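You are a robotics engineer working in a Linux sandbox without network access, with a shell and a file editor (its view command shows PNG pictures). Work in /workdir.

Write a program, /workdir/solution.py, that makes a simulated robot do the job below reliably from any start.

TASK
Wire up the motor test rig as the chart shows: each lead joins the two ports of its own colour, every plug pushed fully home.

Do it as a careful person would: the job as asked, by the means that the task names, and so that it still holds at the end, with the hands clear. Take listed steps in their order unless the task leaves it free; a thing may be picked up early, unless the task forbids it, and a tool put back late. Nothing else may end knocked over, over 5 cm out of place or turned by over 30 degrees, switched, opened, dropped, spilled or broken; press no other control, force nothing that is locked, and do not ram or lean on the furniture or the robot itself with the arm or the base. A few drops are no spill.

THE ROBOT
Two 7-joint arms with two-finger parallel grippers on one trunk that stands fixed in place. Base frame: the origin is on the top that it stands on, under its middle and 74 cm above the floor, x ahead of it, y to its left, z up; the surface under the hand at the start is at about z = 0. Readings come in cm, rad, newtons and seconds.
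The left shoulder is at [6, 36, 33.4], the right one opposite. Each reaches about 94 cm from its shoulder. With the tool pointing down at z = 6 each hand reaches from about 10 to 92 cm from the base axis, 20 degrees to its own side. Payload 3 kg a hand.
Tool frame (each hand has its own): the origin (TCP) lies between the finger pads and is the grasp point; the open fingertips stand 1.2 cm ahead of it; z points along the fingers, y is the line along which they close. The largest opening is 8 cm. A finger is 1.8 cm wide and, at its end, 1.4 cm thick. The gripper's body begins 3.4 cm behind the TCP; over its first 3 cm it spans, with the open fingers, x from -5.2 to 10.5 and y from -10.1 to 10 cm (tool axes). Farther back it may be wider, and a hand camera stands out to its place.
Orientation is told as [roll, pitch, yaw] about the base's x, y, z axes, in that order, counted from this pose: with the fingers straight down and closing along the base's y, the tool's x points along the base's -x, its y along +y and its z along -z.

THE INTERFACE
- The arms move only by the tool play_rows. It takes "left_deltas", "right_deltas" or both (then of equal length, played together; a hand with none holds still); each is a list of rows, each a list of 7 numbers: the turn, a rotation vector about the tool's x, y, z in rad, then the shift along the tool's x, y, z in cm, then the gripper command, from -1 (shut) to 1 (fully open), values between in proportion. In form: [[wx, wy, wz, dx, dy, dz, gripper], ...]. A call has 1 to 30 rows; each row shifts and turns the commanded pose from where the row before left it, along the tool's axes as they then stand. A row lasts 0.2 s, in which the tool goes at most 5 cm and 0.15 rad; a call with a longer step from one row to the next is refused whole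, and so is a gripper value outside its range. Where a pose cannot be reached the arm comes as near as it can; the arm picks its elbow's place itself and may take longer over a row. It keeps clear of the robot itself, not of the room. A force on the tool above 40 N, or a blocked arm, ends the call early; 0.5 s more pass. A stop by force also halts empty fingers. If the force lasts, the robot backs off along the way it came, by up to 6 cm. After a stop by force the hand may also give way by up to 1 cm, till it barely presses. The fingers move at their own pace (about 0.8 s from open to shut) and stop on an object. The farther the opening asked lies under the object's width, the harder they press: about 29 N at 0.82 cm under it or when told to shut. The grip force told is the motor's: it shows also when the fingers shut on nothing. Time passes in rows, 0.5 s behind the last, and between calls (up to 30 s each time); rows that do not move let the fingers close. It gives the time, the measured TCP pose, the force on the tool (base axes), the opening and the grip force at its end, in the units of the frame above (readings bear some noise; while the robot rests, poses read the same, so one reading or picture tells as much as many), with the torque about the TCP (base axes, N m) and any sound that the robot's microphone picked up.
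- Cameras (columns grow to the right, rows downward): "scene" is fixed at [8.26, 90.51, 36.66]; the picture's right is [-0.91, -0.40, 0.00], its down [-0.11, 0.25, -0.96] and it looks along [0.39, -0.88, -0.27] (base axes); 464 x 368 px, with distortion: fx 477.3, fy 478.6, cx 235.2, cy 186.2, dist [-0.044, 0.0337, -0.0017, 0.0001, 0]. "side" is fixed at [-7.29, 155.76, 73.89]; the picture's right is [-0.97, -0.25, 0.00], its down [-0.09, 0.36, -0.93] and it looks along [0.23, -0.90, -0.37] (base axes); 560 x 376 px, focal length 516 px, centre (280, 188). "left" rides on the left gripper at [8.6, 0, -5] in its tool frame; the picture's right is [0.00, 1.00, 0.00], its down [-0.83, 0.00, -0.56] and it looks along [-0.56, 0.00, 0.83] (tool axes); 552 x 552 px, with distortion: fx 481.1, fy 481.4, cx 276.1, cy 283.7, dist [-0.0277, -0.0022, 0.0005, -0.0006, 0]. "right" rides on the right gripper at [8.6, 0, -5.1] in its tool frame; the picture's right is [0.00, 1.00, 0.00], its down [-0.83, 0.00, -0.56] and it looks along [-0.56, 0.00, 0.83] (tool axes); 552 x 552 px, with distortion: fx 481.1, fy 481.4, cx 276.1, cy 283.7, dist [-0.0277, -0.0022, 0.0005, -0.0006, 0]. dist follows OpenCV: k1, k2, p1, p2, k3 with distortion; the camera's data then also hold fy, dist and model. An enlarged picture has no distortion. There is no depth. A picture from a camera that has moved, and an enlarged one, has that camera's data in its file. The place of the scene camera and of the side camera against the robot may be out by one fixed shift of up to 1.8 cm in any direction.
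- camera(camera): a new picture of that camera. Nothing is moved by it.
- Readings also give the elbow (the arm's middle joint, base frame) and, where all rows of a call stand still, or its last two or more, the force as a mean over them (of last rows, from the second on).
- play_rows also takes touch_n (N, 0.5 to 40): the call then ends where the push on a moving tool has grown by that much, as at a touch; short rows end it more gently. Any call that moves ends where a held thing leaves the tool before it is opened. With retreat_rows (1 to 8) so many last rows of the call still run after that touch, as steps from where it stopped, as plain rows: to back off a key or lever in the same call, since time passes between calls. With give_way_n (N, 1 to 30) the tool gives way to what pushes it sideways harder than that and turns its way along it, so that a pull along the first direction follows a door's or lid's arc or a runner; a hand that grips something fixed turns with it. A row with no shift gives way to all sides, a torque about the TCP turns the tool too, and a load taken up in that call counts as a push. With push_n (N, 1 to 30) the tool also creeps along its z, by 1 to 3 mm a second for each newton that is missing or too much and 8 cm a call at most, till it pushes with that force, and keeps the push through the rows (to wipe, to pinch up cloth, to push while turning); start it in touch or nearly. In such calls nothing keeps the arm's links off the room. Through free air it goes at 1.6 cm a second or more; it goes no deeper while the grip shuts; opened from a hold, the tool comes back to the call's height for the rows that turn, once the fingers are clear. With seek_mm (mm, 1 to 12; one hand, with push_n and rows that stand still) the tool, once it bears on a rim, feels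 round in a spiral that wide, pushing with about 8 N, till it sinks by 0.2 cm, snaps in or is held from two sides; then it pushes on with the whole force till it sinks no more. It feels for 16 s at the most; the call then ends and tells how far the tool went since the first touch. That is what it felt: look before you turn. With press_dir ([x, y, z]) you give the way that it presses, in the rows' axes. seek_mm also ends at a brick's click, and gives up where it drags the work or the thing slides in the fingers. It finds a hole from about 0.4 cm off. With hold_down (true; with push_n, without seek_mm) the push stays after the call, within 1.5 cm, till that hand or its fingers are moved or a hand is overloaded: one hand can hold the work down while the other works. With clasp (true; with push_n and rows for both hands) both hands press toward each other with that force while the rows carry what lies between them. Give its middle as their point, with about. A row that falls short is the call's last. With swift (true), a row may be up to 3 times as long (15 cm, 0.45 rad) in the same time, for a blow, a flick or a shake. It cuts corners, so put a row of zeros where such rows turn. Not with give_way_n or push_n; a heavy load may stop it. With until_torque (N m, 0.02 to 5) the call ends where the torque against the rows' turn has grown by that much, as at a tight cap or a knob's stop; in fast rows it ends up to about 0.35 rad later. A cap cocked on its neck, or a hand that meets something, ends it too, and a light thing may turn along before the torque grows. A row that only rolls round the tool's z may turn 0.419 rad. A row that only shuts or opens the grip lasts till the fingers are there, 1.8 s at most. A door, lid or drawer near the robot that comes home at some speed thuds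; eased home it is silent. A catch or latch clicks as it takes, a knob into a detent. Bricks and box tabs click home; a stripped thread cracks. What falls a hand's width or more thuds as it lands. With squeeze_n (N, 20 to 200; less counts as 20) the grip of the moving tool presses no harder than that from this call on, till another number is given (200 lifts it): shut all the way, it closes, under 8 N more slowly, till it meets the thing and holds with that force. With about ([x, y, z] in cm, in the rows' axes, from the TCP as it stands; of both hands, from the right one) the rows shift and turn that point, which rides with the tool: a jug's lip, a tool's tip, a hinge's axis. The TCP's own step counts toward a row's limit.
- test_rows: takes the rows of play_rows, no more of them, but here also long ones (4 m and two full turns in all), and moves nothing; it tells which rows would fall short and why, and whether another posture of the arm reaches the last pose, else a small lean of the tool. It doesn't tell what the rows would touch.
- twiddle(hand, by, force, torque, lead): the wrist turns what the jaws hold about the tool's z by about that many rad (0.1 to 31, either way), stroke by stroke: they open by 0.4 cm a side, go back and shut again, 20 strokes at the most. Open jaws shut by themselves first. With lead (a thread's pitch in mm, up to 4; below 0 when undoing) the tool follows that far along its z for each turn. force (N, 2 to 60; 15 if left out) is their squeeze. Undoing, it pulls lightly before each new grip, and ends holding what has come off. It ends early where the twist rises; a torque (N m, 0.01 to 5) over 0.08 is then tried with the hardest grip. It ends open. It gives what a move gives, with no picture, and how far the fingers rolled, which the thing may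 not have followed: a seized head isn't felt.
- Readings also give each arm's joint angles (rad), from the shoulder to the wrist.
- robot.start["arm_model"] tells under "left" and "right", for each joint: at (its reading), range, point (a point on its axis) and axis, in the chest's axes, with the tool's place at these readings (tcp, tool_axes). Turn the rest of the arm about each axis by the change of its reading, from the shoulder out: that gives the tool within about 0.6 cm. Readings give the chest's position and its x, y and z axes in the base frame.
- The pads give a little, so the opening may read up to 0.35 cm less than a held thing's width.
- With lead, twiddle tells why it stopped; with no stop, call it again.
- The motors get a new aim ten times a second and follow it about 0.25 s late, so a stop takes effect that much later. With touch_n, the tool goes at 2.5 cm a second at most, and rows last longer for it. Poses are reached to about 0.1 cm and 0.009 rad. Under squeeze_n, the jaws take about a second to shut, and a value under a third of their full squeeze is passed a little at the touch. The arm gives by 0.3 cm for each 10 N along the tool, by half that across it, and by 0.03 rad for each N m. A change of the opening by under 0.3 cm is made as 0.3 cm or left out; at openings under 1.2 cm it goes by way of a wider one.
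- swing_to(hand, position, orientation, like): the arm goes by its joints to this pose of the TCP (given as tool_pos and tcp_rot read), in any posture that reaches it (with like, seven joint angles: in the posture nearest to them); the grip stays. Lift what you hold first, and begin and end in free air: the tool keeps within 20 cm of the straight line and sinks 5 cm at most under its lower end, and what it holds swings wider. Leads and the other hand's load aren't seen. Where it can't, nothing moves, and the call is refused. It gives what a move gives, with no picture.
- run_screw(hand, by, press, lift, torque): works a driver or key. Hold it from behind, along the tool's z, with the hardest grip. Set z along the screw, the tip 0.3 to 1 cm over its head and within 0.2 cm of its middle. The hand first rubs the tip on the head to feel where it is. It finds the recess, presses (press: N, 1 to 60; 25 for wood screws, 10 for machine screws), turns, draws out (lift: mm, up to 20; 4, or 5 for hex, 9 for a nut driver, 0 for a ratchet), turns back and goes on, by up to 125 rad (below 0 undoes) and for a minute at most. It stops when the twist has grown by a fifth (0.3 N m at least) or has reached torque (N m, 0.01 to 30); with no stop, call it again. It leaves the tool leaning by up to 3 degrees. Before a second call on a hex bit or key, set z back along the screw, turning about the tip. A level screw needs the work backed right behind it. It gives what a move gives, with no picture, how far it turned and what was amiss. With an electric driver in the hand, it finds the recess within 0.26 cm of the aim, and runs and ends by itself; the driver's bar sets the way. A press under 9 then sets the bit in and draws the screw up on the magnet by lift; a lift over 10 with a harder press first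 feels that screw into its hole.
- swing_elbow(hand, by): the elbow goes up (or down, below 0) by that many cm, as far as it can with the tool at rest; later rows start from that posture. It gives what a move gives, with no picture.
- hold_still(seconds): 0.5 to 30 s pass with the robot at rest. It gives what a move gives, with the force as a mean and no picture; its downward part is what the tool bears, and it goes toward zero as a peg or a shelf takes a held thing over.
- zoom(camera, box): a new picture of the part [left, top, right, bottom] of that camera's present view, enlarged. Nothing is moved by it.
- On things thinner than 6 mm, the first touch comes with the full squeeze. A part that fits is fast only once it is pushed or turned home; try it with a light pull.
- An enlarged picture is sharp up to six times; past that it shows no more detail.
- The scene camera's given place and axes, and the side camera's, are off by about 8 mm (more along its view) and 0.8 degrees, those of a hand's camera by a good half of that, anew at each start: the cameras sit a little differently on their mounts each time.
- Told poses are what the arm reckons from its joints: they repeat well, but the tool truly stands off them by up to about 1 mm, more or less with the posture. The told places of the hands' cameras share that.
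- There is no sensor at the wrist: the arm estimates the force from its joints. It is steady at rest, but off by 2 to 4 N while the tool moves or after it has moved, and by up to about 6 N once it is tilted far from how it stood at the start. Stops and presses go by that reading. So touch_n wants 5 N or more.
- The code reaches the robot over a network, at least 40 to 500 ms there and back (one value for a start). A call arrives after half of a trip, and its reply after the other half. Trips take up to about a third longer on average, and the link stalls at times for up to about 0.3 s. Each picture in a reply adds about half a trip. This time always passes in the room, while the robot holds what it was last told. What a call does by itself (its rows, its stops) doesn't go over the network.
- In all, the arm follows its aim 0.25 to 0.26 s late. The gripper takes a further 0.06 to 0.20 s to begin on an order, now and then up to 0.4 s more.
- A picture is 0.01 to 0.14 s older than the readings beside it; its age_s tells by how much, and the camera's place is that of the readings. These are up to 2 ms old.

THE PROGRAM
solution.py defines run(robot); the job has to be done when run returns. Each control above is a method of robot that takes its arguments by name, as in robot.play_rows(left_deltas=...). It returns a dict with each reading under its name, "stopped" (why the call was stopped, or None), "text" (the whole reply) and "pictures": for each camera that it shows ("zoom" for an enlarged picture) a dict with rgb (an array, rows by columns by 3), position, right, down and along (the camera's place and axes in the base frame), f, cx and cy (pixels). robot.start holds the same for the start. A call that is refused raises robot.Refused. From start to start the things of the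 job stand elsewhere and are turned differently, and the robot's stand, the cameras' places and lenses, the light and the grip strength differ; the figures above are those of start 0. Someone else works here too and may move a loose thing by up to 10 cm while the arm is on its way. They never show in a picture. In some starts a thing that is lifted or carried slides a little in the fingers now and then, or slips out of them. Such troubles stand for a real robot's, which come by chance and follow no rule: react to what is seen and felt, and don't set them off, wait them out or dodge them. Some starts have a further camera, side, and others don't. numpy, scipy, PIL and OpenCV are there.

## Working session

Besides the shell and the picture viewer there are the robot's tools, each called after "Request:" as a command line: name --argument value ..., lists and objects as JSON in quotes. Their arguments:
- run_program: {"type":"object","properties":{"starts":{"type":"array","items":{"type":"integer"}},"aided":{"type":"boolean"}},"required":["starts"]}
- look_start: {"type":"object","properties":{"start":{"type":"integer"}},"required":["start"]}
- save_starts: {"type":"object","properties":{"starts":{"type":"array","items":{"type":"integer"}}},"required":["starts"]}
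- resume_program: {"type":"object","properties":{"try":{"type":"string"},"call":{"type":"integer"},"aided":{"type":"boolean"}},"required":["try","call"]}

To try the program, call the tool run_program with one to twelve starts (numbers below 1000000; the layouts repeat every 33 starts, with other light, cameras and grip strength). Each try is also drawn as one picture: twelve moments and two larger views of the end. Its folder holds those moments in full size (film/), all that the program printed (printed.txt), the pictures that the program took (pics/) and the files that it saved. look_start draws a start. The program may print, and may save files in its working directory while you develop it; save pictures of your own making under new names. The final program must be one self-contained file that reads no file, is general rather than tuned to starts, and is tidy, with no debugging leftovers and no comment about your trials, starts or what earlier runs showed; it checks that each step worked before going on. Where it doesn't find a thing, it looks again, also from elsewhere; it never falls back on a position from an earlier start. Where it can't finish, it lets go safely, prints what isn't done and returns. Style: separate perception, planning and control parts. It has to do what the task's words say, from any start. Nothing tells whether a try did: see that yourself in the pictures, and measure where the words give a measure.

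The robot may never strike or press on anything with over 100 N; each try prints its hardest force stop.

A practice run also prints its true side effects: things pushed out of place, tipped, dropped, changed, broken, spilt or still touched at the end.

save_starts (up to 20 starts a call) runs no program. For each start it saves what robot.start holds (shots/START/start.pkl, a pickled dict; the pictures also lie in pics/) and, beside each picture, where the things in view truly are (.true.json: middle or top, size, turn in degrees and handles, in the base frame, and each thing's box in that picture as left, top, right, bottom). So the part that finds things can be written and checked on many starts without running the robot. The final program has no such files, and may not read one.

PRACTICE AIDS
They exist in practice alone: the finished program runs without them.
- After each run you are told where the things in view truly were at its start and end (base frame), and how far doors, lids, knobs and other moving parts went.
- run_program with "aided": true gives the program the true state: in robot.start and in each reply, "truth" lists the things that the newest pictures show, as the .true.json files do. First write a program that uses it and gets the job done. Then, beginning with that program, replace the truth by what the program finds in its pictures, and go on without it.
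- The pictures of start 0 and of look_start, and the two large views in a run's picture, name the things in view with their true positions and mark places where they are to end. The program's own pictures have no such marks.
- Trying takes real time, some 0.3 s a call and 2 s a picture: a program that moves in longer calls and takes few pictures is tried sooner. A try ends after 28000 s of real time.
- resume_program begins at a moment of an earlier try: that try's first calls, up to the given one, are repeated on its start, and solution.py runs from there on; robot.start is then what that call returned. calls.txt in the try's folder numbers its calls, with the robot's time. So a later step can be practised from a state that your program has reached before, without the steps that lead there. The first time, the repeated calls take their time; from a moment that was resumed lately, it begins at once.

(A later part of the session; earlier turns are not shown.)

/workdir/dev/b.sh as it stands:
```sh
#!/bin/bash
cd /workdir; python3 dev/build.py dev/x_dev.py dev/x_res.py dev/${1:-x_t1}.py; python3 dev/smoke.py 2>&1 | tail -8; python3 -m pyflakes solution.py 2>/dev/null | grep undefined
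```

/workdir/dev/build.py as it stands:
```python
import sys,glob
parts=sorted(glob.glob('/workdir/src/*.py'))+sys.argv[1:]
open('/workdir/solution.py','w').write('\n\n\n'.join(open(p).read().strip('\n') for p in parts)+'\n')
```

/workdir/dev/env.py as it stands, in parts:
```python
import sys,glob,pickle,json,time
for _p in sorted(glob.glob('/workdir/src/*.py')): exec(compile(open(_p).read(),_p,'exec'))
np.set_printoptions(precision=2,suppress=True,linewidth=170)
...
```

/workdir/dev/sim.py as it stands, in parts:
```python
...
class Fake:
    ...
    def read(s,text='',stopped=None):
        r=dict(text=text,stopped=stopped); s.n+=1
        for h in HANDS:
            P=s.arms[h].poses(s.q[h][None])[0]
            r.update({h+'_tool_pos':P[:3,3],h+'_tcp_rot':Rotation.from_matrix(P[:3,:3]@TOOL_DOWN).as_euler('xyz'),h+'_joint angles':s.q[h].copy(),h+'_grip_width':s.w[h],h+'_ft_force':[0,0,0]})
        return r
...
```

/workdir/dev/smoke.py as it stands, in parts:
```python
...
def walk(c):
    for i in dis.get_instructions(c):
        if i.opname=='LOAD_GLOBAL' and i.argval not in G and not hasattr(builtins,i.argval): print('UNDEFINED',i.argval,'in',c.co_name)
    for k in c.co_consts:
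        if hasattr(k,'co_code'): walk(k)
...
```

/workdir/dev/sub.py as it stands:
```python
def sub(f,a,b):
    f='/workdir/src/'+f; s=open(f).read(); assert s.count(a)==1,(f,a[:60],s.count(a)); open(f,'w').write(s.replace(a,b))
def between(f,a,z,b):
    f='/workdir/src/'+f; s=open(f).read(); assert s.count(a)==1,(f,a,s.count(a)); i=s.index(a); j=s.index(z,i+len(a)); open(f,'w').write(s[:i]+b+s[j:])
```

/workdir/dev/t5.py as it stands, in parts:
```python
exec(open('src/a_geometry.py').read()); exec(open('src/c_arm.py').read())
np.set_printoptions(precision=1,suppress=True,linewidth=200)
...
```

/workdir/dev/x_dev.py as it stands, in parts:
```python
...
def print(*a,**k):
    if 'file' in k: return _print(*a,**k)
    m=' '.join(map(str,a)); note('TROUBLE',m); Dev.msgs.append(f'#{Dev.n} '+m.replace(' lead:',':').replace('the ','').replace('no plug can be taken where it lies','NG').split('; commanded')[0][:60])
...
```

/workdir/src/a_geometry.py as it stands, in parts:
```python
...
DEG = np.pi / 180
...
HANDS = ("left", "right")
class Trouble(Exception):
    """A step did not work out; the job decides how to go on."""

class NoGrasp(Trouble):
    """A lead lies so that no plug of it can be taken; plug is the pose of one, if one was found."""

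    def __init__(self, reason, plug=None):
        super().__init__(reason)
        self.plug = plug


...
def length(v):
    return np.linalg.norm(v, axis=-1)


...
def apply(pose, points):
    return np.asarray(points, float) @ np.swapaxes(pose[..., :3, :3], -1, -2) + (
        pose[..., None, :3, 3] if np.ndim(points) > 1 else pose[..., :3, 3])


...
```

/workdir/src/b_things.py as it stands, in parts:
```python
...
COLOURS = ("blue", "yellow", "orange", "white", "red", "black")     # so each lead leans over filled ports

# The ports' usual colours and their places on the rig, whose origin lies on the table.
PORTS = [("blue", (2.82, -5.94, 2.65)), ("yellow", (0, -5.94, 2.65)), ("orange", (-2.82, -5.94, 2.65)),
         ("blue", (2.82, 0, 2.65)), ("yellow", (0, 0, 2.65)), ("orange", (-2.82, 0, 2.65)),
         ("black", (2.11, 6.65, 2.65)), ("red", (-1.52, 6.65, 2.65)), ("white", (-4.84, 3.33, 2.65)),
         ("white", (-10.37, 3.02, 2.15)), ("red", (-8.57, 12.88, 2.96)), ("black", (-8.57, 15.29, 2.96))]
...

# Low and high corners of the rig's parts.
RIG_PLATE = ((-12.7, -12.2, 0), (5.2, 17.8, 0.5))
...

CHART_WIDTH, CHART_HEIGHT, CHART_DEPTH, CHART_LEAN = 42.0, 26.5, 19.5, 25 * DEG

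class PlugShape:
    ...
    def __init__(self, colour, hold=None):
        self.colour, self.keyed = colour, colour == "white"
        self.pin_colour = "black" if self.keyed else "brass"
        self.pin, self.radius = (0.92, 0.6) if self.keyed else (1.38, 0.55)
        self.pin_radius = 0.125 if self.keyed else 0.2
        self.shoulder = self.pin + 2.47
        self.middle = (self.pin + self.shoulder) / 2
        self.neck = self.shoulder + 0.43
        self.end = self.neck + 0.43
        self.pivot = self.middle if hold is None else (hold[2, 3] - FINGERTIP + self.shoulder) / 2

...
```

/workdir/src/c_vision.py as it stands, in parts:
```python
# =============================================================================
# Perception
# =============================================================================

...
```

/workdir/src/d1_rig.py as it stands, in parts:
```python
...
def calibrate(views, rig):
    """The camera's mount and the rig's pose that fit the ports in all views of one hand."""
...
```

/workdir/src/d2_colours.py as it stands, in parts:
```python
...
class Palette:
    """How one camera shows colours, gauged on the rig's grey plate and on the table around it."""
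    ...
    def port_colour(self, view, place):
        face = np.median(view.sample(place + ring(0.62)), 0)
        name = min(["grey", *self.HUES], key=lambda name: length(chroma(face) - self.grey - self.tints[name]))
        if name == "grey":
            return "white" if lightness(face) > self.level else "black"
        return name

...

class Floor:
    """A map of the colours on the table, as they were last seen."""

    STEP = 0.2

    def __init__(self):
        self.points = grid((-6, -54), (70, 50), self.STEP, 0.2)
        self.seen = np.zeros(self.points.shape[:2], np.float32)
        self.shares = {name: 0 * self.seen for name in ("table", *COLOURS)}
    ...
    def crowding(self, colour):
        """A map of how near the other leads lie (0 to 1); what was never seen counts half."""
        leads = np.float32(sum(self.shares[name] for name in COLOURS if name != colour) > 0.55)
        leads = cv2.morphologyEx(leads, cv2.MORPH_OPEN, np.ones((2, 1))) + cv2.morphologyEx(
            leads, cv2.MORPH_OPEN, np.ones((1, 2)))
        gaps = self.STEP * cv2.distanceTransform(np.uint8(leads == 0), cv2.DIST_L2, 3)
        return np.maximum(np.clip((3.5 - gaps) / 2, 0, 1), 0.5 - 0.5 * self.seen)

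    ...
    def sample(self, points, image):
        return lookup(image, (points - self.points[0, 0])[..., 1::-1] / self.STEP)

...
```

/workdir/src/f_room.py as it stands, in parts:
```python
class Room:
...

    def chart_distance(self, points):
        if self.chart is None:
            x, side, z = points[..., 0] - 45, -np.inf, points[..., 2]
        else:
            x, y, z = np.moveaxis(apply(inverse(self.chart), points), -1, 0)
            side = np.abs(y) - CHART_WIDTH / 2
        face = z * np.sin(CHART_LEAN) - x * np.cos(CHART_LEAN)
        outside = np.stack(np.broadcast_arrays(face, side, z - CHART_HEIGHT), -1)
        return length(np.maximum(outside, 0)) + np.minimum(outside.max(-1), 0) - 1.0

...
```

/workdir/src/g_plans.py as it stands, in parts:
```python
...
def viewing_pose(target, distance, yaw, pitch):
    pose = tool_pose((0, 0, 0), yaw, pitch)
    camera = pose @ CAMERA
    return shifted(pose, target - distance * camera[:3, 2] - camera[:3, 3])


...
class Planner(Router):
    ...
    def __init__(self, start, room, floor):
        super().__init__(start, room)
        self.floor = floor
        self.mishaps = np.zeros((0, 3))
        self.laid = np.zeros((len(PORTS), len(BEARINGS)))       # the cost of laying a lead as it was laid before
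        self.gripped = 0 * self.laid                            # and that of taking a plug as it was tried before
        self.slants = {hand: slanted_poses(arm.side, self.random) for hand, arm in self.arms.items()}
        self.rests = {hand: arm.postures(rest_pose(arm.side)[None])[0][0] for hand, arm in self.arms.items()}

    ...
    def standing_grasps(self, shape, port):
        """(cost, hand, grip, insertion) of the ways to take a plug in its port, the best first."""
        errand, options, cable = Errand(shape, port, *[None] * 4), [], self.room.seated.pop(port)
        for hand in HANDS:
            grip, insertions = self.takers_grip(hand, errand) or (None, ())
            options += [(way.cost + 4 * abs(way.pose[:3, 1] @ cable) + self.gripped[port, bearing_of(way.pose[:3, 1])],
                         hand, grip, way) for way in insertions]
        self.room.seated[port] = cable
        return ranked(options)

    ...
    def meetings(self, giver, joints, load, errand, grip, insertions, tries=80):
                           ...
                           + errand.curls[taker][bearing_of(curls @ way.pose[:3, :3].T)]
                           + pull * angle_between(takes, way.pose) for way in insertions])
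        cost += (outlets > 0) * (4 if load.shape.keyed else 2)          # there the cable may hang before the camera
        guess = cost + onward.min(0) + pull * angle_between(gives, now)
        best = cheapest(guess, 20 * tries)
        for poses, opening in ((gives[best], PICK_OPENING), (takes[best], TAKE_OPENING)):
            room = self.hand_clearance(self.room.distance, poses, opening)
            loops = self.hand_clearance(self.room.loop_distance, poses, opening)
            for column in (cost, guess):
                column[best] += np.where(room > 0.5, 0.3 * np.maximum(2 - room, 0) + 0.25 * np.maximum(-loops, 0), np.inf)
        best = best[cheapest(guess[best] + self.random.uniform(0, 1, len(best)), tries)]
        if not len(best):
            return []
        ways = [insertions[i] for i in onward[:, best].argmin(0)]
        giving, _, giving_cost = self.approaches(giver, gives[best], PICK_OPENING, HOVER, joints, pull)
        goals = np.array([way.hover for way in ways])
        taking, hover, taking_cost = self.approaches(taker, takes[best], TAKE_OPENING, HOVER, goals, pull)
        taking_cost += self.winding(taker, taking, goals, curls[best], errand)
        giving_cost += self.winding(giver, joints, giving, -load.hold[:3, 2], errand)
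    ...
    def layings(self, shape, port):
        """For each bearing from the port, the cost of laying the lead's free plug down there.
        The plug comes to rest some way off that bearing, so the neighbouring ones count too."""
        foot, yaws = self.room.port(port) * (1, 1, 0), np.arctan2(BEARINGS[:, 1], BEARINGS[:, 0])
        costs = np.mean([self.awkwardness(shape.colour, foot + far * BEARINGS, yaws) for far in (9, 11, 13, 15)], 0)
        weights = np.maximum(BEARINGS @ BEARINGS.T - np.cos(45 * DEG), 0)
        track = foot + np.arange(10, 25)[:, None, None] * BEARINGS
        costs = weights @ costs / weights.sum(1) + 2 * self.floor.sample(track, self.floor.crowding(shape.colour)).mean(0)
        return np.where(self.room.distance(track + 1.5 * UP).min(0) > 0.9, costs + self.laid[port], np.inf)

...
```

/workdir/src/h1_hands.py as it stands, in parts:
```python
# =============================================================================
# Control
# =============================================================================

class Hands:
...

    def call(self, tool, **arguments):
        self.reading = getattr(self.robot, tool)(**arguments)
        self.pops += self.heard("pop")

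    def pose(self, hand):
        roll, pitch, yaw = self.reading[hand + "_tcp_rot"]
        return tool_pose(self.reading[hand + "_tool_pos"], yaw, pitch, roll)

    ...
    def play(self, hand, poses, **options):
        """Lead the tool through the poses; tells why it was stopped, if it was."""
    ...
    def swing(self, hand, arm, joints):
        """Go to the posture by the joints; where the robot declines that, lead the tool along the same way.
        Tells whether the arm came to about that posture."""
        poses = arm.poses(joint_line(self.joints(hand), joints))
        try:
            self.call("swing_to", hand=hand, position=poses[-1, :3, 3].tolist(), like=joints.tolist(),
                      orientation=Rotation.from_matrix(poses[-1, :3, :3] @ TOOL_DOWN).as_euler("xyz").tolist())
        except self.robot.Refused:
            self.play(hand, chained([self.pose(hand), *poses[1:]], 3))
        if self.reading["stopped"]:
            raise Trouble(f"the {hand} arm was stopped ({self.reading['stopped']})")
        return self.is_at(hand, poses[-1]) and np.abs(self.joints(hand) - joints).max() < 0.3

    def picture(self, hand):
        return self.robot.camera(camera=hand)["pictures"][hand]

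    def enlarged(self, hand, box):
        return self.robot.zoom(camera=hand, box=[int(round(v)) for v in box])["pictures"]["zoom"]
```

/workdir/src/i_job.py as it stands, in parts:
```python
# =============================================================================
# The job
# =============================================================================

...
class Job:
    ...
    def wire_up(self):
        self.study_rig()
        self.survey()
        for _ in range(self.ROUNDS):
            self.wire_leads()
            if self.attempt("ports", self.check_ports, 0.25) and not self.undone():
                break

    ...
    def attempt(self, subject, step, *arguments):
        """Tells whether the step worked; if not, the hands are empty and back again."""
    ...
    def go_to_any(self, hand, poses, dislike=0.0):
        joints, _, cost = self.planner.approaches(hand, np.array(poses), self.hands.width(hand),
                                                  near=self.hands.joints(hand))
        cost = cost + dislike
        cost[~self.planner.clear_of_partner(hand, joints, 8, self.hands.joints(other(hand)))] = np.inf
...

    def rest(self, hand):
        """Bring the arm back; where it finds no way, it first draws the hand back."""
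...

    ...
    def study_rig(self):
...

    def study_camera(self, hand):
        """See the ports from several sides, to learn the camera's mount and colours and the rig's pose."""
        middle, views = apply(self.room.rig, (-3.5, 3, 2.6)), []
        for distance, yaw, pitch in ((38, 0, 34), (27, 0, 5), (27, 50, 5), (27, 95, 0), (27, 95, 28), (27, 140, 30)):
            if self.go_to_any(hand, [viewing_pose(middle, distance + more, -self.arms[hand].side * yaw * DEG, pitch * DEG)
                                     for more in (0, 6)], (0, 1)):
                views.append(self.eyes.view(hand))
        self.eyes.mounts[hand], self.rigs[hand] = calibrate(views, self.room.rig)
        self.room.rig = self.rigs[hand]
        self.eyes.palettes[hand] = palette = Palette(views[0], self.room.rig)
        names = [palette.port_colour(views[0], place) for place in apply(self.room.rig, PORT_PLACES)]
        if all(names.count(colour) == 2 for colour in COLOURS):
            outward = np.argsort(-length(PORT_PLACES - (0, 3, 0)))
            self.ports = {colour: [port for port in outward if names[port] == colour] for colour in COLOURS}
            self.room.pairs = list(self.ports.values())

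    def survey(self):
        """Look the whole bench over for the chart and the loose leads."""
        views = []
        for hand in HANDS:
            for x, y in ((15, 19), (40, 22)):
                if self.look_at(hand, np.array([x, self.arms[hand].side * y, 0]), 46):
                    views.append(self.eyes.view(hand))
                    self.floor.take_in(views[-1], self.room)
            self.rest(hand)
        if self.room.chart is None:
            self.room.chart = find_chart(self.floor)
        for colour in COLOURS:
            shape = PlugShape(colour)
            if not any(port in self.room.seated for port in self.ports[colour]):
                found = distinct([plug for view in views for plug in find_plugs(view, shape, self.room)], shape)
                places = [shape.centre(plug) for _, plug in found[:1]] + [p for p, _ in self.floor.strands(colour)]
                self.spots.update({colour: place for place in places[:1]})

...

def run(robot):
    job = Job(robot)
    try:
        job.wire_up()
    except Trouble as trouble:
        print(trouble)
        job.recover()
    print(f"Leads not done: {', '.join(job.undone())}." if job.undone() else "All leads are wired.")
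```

```bash
cd /workdir && cat dev/x_res.py | head -60; awk 'length>120{print FILENAME": "FNR": "length}' src/*.py
```

```text
MODEL={'left': {'at': [-0.16424, -0.19181, 0.00349, 2.44625, 0.00087, 0.88837, -0.16144], 'range': [[-2.86234, 2.86234], [-1.72788, 1.72788], [-2.86234, 2.86234], [0.10472, 3.03687], [-2.86234, 2.86234], [-0.57596, 3.12414], [-3.64774, 2.07694]], 'point': [[6.0, 36.0, 0.0], [6.0, 36.0, 0.0], [0.06, 35.01, 31.02], [8.05, 36.31, 32.6], [42.58, 41.93, 14.74], [42.58, 41.93, 14.74], [51.25, 43.34, 4.03]], 'axis': [[0.0, 0.0, -1.0], [-0.1635, 0.9865, 0.0], [0.1881, 0.0312, -0.9817], [-0.1602, 0.9871, 0.0007], [-0.7652, -0.1246, 0.6316], [-0.1608, 0.987, -0.0001], [0.0011, 0.0003, 1.0]], 'slides': [False, False, False, False, False, False, False], 'tcp': [51.24, 43.33, -5.97], 'tool_axes': [[-1.0, 0.0, 0.0011], [0.0, 1.0, -0.0003], [-0.0011, -0.0003, -1.0]]}, 'right': {'at': [0.31119, -0.07278, 0.09826, 2.17747, 0.00855, 1.03515, 0.40352], 'range': [[-2.86234, 2.86234], [-1.72788, 1.72788], [-2.86234, 2.86234], [0.10472, 3.03687], [-2.86234, 2.86234], [-0.57596, 3.12414], [-3.64774, 2.07694]], 'point': [[6.0, -36.0, 0.0], [6.0, -36.0, 0.0], [3.81, -36.7, 31.52], [11.36, -33.43, 32.12], [45.57, -18.69, 19.66], [45.57, -18.69, 19.66], [53.67, -15.21, 8.98]], 'axis': [[0.0, 0.0, 1.0], [-0.3063, 0.9519, 0.0], [-0.0693, -0.0223, 0.9973], [-0.3979, 0.9174, -0.0071], [0.791, 0.3391, -0.5092], [-0.3939, 0.9192, 0.0003], [0.0012, 0.0008, -1.0]], 'slides': [False, False, False, False, False, False, False], 'tcp': [53.68, -15.2, -1.02], 'tool_axes': [[-1.0, -0.0013, -0.0012], [-0.0013, 1.0, 0.0008], [0.0012, 0.0008, -1.0]]}}
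def resumed(robot):
    robot.start.setdefault('arm_model',MODEL); P=robot.start['pictures']=dict(robot.start.get('pictures') or {})
    for c in ('left','right'): P[c]=robot.camera(camera=c)['pictures'][c]
    for k,v in {'chest position': [0.01, 0.0, 33.41], 'chest axes': [[1.0, 0.0004, 0.0], [-0.0004, 1.0, 0.0], [0.0, 0.0, 1.0]]}.items(): robot.start.setdefault(k,v)
    return robot
src/g_plans.py: 443: 122
src/g_plans.py: 511: 122
src/i_job.py: 164: 122
```

```bash
cd /workdir && grep -H "EXC" runs/06[4-9]*/printed.txt runs/0[78]*/printed.txt | cut -c1-150 | head; cat > /tmp/e3.py <<'EOF'
exec(open('/workdir/dev/sub.py').read())
import re,glob
between('b_things.py',"# The ports' usual colours","# Low and high corners",'''# The ports' places on the rig, whose origin lies on the table.
PORT_PLACES = np.array([(2.82, -5.94, 2.65), (0, -5.94, 2.65), (-2.82, -5.94, 2.65),        # motor
                        (2.82, 0, 2.65), (0, 0, 2.65), (-2.82, 0, 2.65),                    # controller
                        (2.11, 6.65, 2.65), (-1.52, 6.65, 2.65), (-4.84, 3.33, 2.65),
                        (-10.37, 3.02, 2.15),                                               # receiver
                        (-8.57, 12.88, 2.96), (-8.57, 15.29, 2.96)])                        # battery
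PORT_COUNT = len(PORT_PLACES)

''')
for f in glob.glob('/workdir/src/*.py'):
    s=open(f).read(); open(f,'w').write(s.replace('len(PORTS)','PORT_COUNT'))
sub('g_plans.py','''            for column in (cost, guess):
                column[best] += np.where(room > 0.5, 0.3 * np.maximum(2 - room, 0) + 0.25 * np.maximum(-loops, 0), np.inf)
''','''            tightness = np.where(room > 0.5, 0.3 * np.maximum(2 - room, 0) + 0.25 * np.maximum(-loops, 0), np.inf)
            cost[best] += tightness
            guess[best] += tightness
''')
sub('g_plans.py','''        costs = weights @ costs / weights.sum(1) + 2 * self.floor.sample(track, self.floor.crowding(shape.colour)).mean(0)
''','''        crowding = self.floor.sample(track, self.floor.crowding(shape.colour)).mean(0)
        costs = weights @ costs / weights.sum(1) + 2 * crowding
''')
between('i_job.py','    def study_camera(self, hand):','    def survey(self):','''    def study_camera(self, hand):
        """See the ports from several sides, to learn the camera's mount and colours and the rig's pose."""
        middle, side, views = apply(self.room.rig, (-3.5, 3, 2.6)), self.arms[hand].side, []
        for distance, yaw, pitch in ((38, 0, 34), (27, 0, 5), (27, 50, 5), (27, 95, 0), (27, 95, 28), (27, 140, 30)):
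            poses = [viewing_pose(middle, distance + more, -side * yaw * DEG, pitch * DEG) for more in (0, 6)]
            if self.go_to_any(hand, poses, (0, 1)):
                views.append(self.eyes.view(hand))
        self.eyes.mounts[hand], self.rigs[hand] = calibrate(views, self.room.rig)
        self.room.rig = self.rigs[hand]
        self.eyes.palettes[hand] = Palette(views[0], self.room.rig)
        self.ports = self.ports or pair_ports(views, self.eyes.palettes[hand], self.room.rig)
        self.room.pairs = list(self.ports.values())

''')
sub('d2_colours.py','''class Floor:''','''def pair_ports(views, palette, rig):
    """For each colour its two ports, the outer one first; empty unless a view shows two of each."""
    outward = np.argsort(-length(PORT_PLACES - (0, 3, 0)))
    for view in views:
        names = [palette.port_colour(view, place) for place in apply(rig, PORT_PLACES)]
        if all(names.count(colour) == 2 for colour in COLOURS):
            return {colour: [port for port in outward if names[port] == colour] for colour in COLOURS}
    return {}


class Floor:''')
sub('i_job.py','''        for hand in HANDS:
            self.study_camera(hand)
            self.rest(hand)
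''','''        for hand in HANDS:
            self.study_camera(hand)
            self.rest(hand)
        if not self.ports:
            raise Trouble("the ports' colours were not made out")
''')
sub('i_job.py','''        self.study_rig()
        self.survey()
        for _ in range(self.ROUNDS):''','''        for subject, step in (("rig", self.study_rig), ("bench", self.survey)):
            if not any(self.attempt(subject, step) for _ in range(3)):
                return
        for _ in range(self.ROUNDS):''')
between('i_job.py','def run(robot):','    print(f"Leads not done','''def run(robot):
    job = Job(robot)
    job.wire_up()
''')
EOF
python3 /tmp/e3.py; sed -n 1,30p dev/sim.py | cut -c1-200; cat dev/env.py | head -30 | cut -c1-200; sed -n 120,140p dev/x_dev.py | cut -c1-220; tail -n 12 dev/x_dev.py | cut -c1-200
```

```text
runs/064_start4/printed.txt:EXC 'left'
runs/065_start3/printed.txt:EXC name '_print' is not defined
exec(open('/workdir/dev/env.py').read())
import io,contextlib,traceback,collections
class Fake:
    class Refused(Exception): pass
    def __init__(s,k):
        s.start=start(k); s.arms={h:Arm(s.start,h) for h in HANDS}; s.q={h:np.array(s.start[h+'_joint angles']) for h in HANDS}; s.w={h:8. for h in HANDS}; s.n=0
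    def read(s,text='',stopped=None):
        r=dict(text=text,stopped=stopped); s.n+=1
        for h in HANDS:
            P=s.arms[h].poses(s.q[h][None])[0]
            r.update({h+'_tool_pos':P[:3,3],h+'_tcp_rot':Rotation.from_matrix(P[:3,:3]@TOOL_DOWN).as_euler('xyz'),h+'_joint angles':s.q[h].copy(),h+'_grip_width':s.w[h],h+'_ft_force':[0,0,0]})
        return r
    def swing_to(s,hand,like,**k): s.q[hand]=np.array(like); return s.read()
    def play_rows(s,**k):
        h='left' if 'left_deltas' in k else 'right'; A=s.arms[h]; P=A.poses(s.q[h][None])[0]
        for r in k[h+'_deltas']:
            P=P@make_pose(r[3:6],Rotation.from_rotvec(r[:3]).as_matrix()); s.q[h]=np.clip(A.follow(s.q[h][None],P)[0][0],A.low,A.high); s.w[h]=max((r[6]+1)*4,1.05)
        if k.get('seek_mm')==4: s.q[h]=A.follow(s.q[h][None],shifted(P,-1.78*UP))[0][0]
        return s.read('heard: snap' if 'push_n' in k else '')
class SimJob(Job):
    def __init__(s,k,seed=0):
        s.k=k; s.rng=np.random.default_rng(seed*100+k); Job.__init__(s,Fake(k)); s.eyes.close_view=s.eyes.grip_view=s.eyes.port_view=lambda *a:None
        C=pickle.load(open(f'/workdir/dev/cache/{k}.pkl','rb')); s.room.rig=C['rig']; s.room.chart=C['chart']; s.rigs={h:C['rig'] for h in HANDS}
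        s.floor.seen=C['seen']; s.floor.shares=C['shares']; s.true=C['sighted']
        for c in('black','white'): s.floor.shares[c]*=s.room.rig_distance(s.floor.points)>0.6
        outward=np.argsort(-length(PORT_PLACES-(0,3,0))); s.ports={c:[p for p in outward if PORTS[p][0]==c] for c in COLOURS}
        s.spots={c:PlugShape(c).centre(s.true[c][0][1]) for c in COLOURS}; s.log=[]; s.room.pairs=list(s.ports.values())
    def study_rig(s):
        for h in HANDS: s.hands.robot.q[h]=s.planner.rests[h]
        s.hands.reading=s.hands.robot.read()
import sys,glob,pickle,json,time
for _p in sorted(glob.glob('/workdir/src/*.py')): exec(compile(open(_p).read(),_p,'exec'))
np.set_printoptions(precision=2,suppress=True,linewidth=170)
def start(k): return pickle.load(open(f'/workdir/shots/{k}/start.pkl','rb'))
def loadpic(path):
    c=json.load(open(path[:-4]+'.json')); c['rgb']=cv2.imread(path)[:,:,::-1].copy(); return c
def survey(k):
    return pickle.load(open(sorted(glob.glob(f'/workdir/runs/*_start{k}/survey.pkl'))[-1],'rb'))
def save(ims,cols,path='/workdir/dev/a.png',scale=1):
    h=max(i.shape[0] for i in ims); w=max(i.shape[1] for i in ims); out=[]
    for i in ims:
        if i.ndim==2: i=np.dstack([i]*3)
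        o=np.zeros((h+2,w+2,3),np.uint8); o[:i.shape[0],:i.shape[1]]=np.clip(i,0,255); out.append(o)
    while len(out)%cols: out.append(out[0]*0)
    a=np.vstack([np.hstack(out[i:i+cols]) for i in range(0,len(out),cols)])
    cv2.imwrite(path,cv2.resize(a,None,fx=scale,fy=scale,interpolation=cv2.INTER_AREA)[:,:,::-1])
def own_balls(tool,opening):
    b=finger_balls(opening); return apply(tool,b[:,:3]),b[:,3]+0.15
CAL=pickle.load(open('/workdir/dev/cal.pkl','rb'))
def views_of(k,tags=('over',)):
    L=survey(k); P={h:Palette(View(p,CAL[k][h][0],own_balls(T,8)),CAL[k][h][1]) for t,h,p,_,T in L if t=='mid'}
    return [View(p,CAL[k][h][0],own_balls(T,8),P[h]) for t,h,p,_,T in L if t in tags]
def true_plugs(k):
    T={}
    for l in survey(k):
        for t in l[3]:
            if t['name'].endswith('plug'): T[(t['name'],tuple(t['centre']))]=t
    return list(T.values())

def room_of(k,V=None):
PortWatch.take_in=_lti
_print=print; Dev.msgs=[]
def print(*a,**k):
    if 'file' in k: return _print(*a,**k)
    m=' '.join(map(str,a)); note('TROUBLE',m); Dev.msgs.append(f'#{Dev.n} '+m.replace(' lead:',':').replace('the ','').replace('no plug can be taken where it lies','NG').split('; commanded')[0][:60])
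_ic=Hands.is_caught
def _lic(s,hand):
    r=_ic(s,hand); note('   caught',r); return r
Hands.is_caught=_lic

Dev.snaps={}; Dev.zooms=[]
_cn=Job.connect
def _lcn(s,errand):
    Dev.snaps[Dev.n]=pickle.dumps(dict(rigs=s.rigs,ports=s.ports,spots=s.spots,room=vars(s.room),mounts=s.eyes.mounts,palettes={h:vars(p) for h,p in s.eyes.palettes.items()},mishaps=s.planner.mishaps,laid=s.planner.laid)
Job.connect=_lcn
def restore(job,blob):
    S=pickle.loads(blob); job.rigs,job.ports,job.spots=S['rigs'],S['ports'],S['spots']; vars(job.room).update(S['room']); job.eyes.mounts=S['mounts']; job.planner.mishaps=S['mishaps']; job.planner.laid=S['laid']
    for h,d in S['palettes'].items(): P=job.eyes.palettes[h]=Palette.__new__(Palette); vars(P).update(d)
    for h in HANDS: job.hands.opening[h]=min(8,job.hands.width(h))
    r=_ic(s,hand); note('   caught',r); return r
Hands.is_caught=_lic

Dev.snaps={}; Dev.zooms=[]
_cn=Job.connect
def _lcn(s,errand):
    Dev.snaps[Dev.n]=pickle.dumps(dict(rigs=s.rigs,ports=s.ports,spots=s.spots,room=vars(s.room),mounts=s.eyes.mounts,palettes={h:vars(p) for h,p in s.eyes.palettes.items()},mishaps=s.planner.mishaps,
Job.connect=_lcn
def restore(job,blob):
    S=pickle.loads(blob); job.rigs,job.ports,job.spots=S['rigs'],S['ports'],S['spots']; vars(job.room).update(S['room']); job.eyes.mounts=S['mounts']; job.planner.mishaps=S['mishaps']; job.planner.lai
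    for h,d in S['palettes'].items(): P=job.eyes.palettes[h]=Palette.__new__(Palette); vars(P).update(d)
    for h in HANDS: job.hands.opening[h]=min(8,job.hands.width(h))
```

```bash
cd /workdir && cat > /tmp/e4.py <<'EOF'
exec(open('/workdir/dev/sub.py').read())
sub('a_geometry.py','''class NoGrasp(Trouble):''','''class Refusal(Trouble):
    """The robot did not take a call."""


class NoGrasp(Trouble):''')
sub('h1_hands.py','''    def call(self, tool, **arguments):
        self.reading = getattr(self.robot, tool)(**arguments)
''','''    def ask(self, tool, **arguments):
        try:
            return getattr(self.robot, tool)(**arguments)
        except self.robot.Refused as refusal:
            raise Refusal(f"{tool} was refused ({refusal})") from refusal

    def call(self, tool, **arguments):
        self.reading = self.ask(tool, **arguments)
''')
sub('h1_hands.py','''        except self.robot.Refused:
            self.play(''','''        except Refusal:
            self.play(''')
sub('h1_hands.py','''self.robot.camera(camera=hand)''','''self.ask("camera", camera=hand)''')
sub('h1_hands.py','''self.robot.zoom(camera=hand, ''','''self.ask("zoom", camera=hand, ''')
sub('h1_hands.py','''# Control
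''','''# Control: the hands and their cameras
''')
sub('c_vision.py','''# Perception
''','''# Perception: the rig, the chart, the leads and their plugs
''')
sub('i_job.py','''# The job
''','''# The job: its steps, their checks, and what to do where one fails
''')
sub('f_room.py','''    def chart_distance(self, points):
''','''    def chart_distance(self, points):
        """Till the chart is found, the whole far side of the bench counts as taken."""
''')
s=open('/workdir/src/a_geometry.py').read()
open('/workdir/src/a_geometry.py','w').write('''"""Wires up the motor test rig: each lead joins the two ports of its own colour.

For each plug in turn, one hand picks it up by its front end and passes it to the other, which takes it
from behind and pushes it into its port till it snaps in. A lead's first plug goes to the outer port while
its other end is laid beside the rig. In the end each port is looked at from close by.
"""

'''+s)
EOF
python3 /tmp/e4.py
python3 - <<'EOF'
s=open('/workdir/dev/env.py').read()
s=s.replace("np.set_printoptions","PORTS=list(zip('blue yellow orange blue yellow orange black red white white red black'.split(),PORT_PLACES))\nnp.set_printoptions",1)
open('/workdir/dev/env.py','w').write(s)
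EOF
cat > dev/lint.py <<'EOF'
import ast,re,sys,collections
s=open('/workdir/solution.py').read(); t=ast.parse(s)
names=collections.Counter(re.findall(r'[A-Za-z_]\w*',re.sub(r'#.*|"""[\s\S]*?"""','',s)))
for n in ast.walk(t):
    if isinstance(n,(ast.FunctionDef,ast.ClassDef)) and names[n.name]<2 and n.name!='run': print('unused def',n.name)
    if isinstance(n,ast.FunctionDef):
        loads={x.id for x in ast.walk(n) if isinstance(x,ast.Name) and isinstance(x.ctx,ast.Load)}
        for x in ast.walk(n):
            if isinstance(x,ast.Name) and isinstance(x.ctx,ast.Store) and x.id not in loads and x.id!='_': print('unused var',n.name,x.id)
            if isinstance(x,ast.arg) and x.arg not in loads and x.arg!='self': print('unused arg',n.name,x.arg)
    if isinstance(n,ast.Attribute) and isinstance(n.ctx,ast.Store) and len(re.findall(r'\.'+n.attr+r'\b',s))<2: print('unused attr',n.attr)
for n in t.body:
    if isinstance(n,ast.Assign):
        for x in ast.walk(n):
            if isinstance(x,ast.Name) and isinstance(x.ctx,ast.Store) and names[x.id]<2: print('unused const',x.id)
for i,l in enumerate(s.splitlines(),1):
    if len(l)>120 or l!=l.rstrip(): print('line',i,len(l))
import builtins
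defined={n.name for n in ast.walk(t) if isinstance(n,(ast.FunctionDef,ast.ClassDef))}|{x.id for x in ast.walk(t) if isinstance(x,ast.Name) and isinstance(x.ctx,ast.Store)}|{x.arg for x in ast.walk(t) if isinstance(x,ast.arg)}|{(a.asname or a.name) for n in ast.walk(t) if isinstance(n,(ast.Import,ast.ImportFrom)) for a in n.names}|set(dir(builtins))|{n.name for n in ast.walk(t) if isinstance(n,ast.ExceptHandler)}
print('undefined',{x.id for x in ast.walk(t) if isinstance(x,ast.Name)}-defined, len(s.splitlines()),'lines')
EOF
python3 dev/build.py && python3 dev/lint.py; bash dev/b.sh x_t1; bash dev/sims.sh 3 7
```

```text
unused attr pin_radius
unused const CHART_DEPTH
undefined set() 2557 lines
smoke ok: first call play_rows
3 12 32s bl190 ye260 or270 wh170 re210 bl190 | 
7 12 33s bl170 ye260 or270 wh170 re100 bl200 | 
```

```bash
cd /workdir && python3 - <<'EOF'
exec(open('/workdir/dev/sub.py').read())
sub('b_things.py',"        self.pin_radius = 0.125 if self.keyed else 0.2\n","")
sub('b_things.py',"CHART_WIDTH, CHART_HEIGHT, CHART_DEPTH, CHART_LEAN = 42.0, 26.5, 19.5, 25 * DEG","CHART_WIDTH, CHART_HEIGHT, CHART_LEAN = 42.0, 26.5, 25 * DEG")
EOF
python3 dev/build.py && python3 dev/lint.py; bash dev/b.sh x_t1; cp -r src dev/bak/src_085
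```

```text
undefined set() 2556 lines
smoke ok: first call play_rows
```

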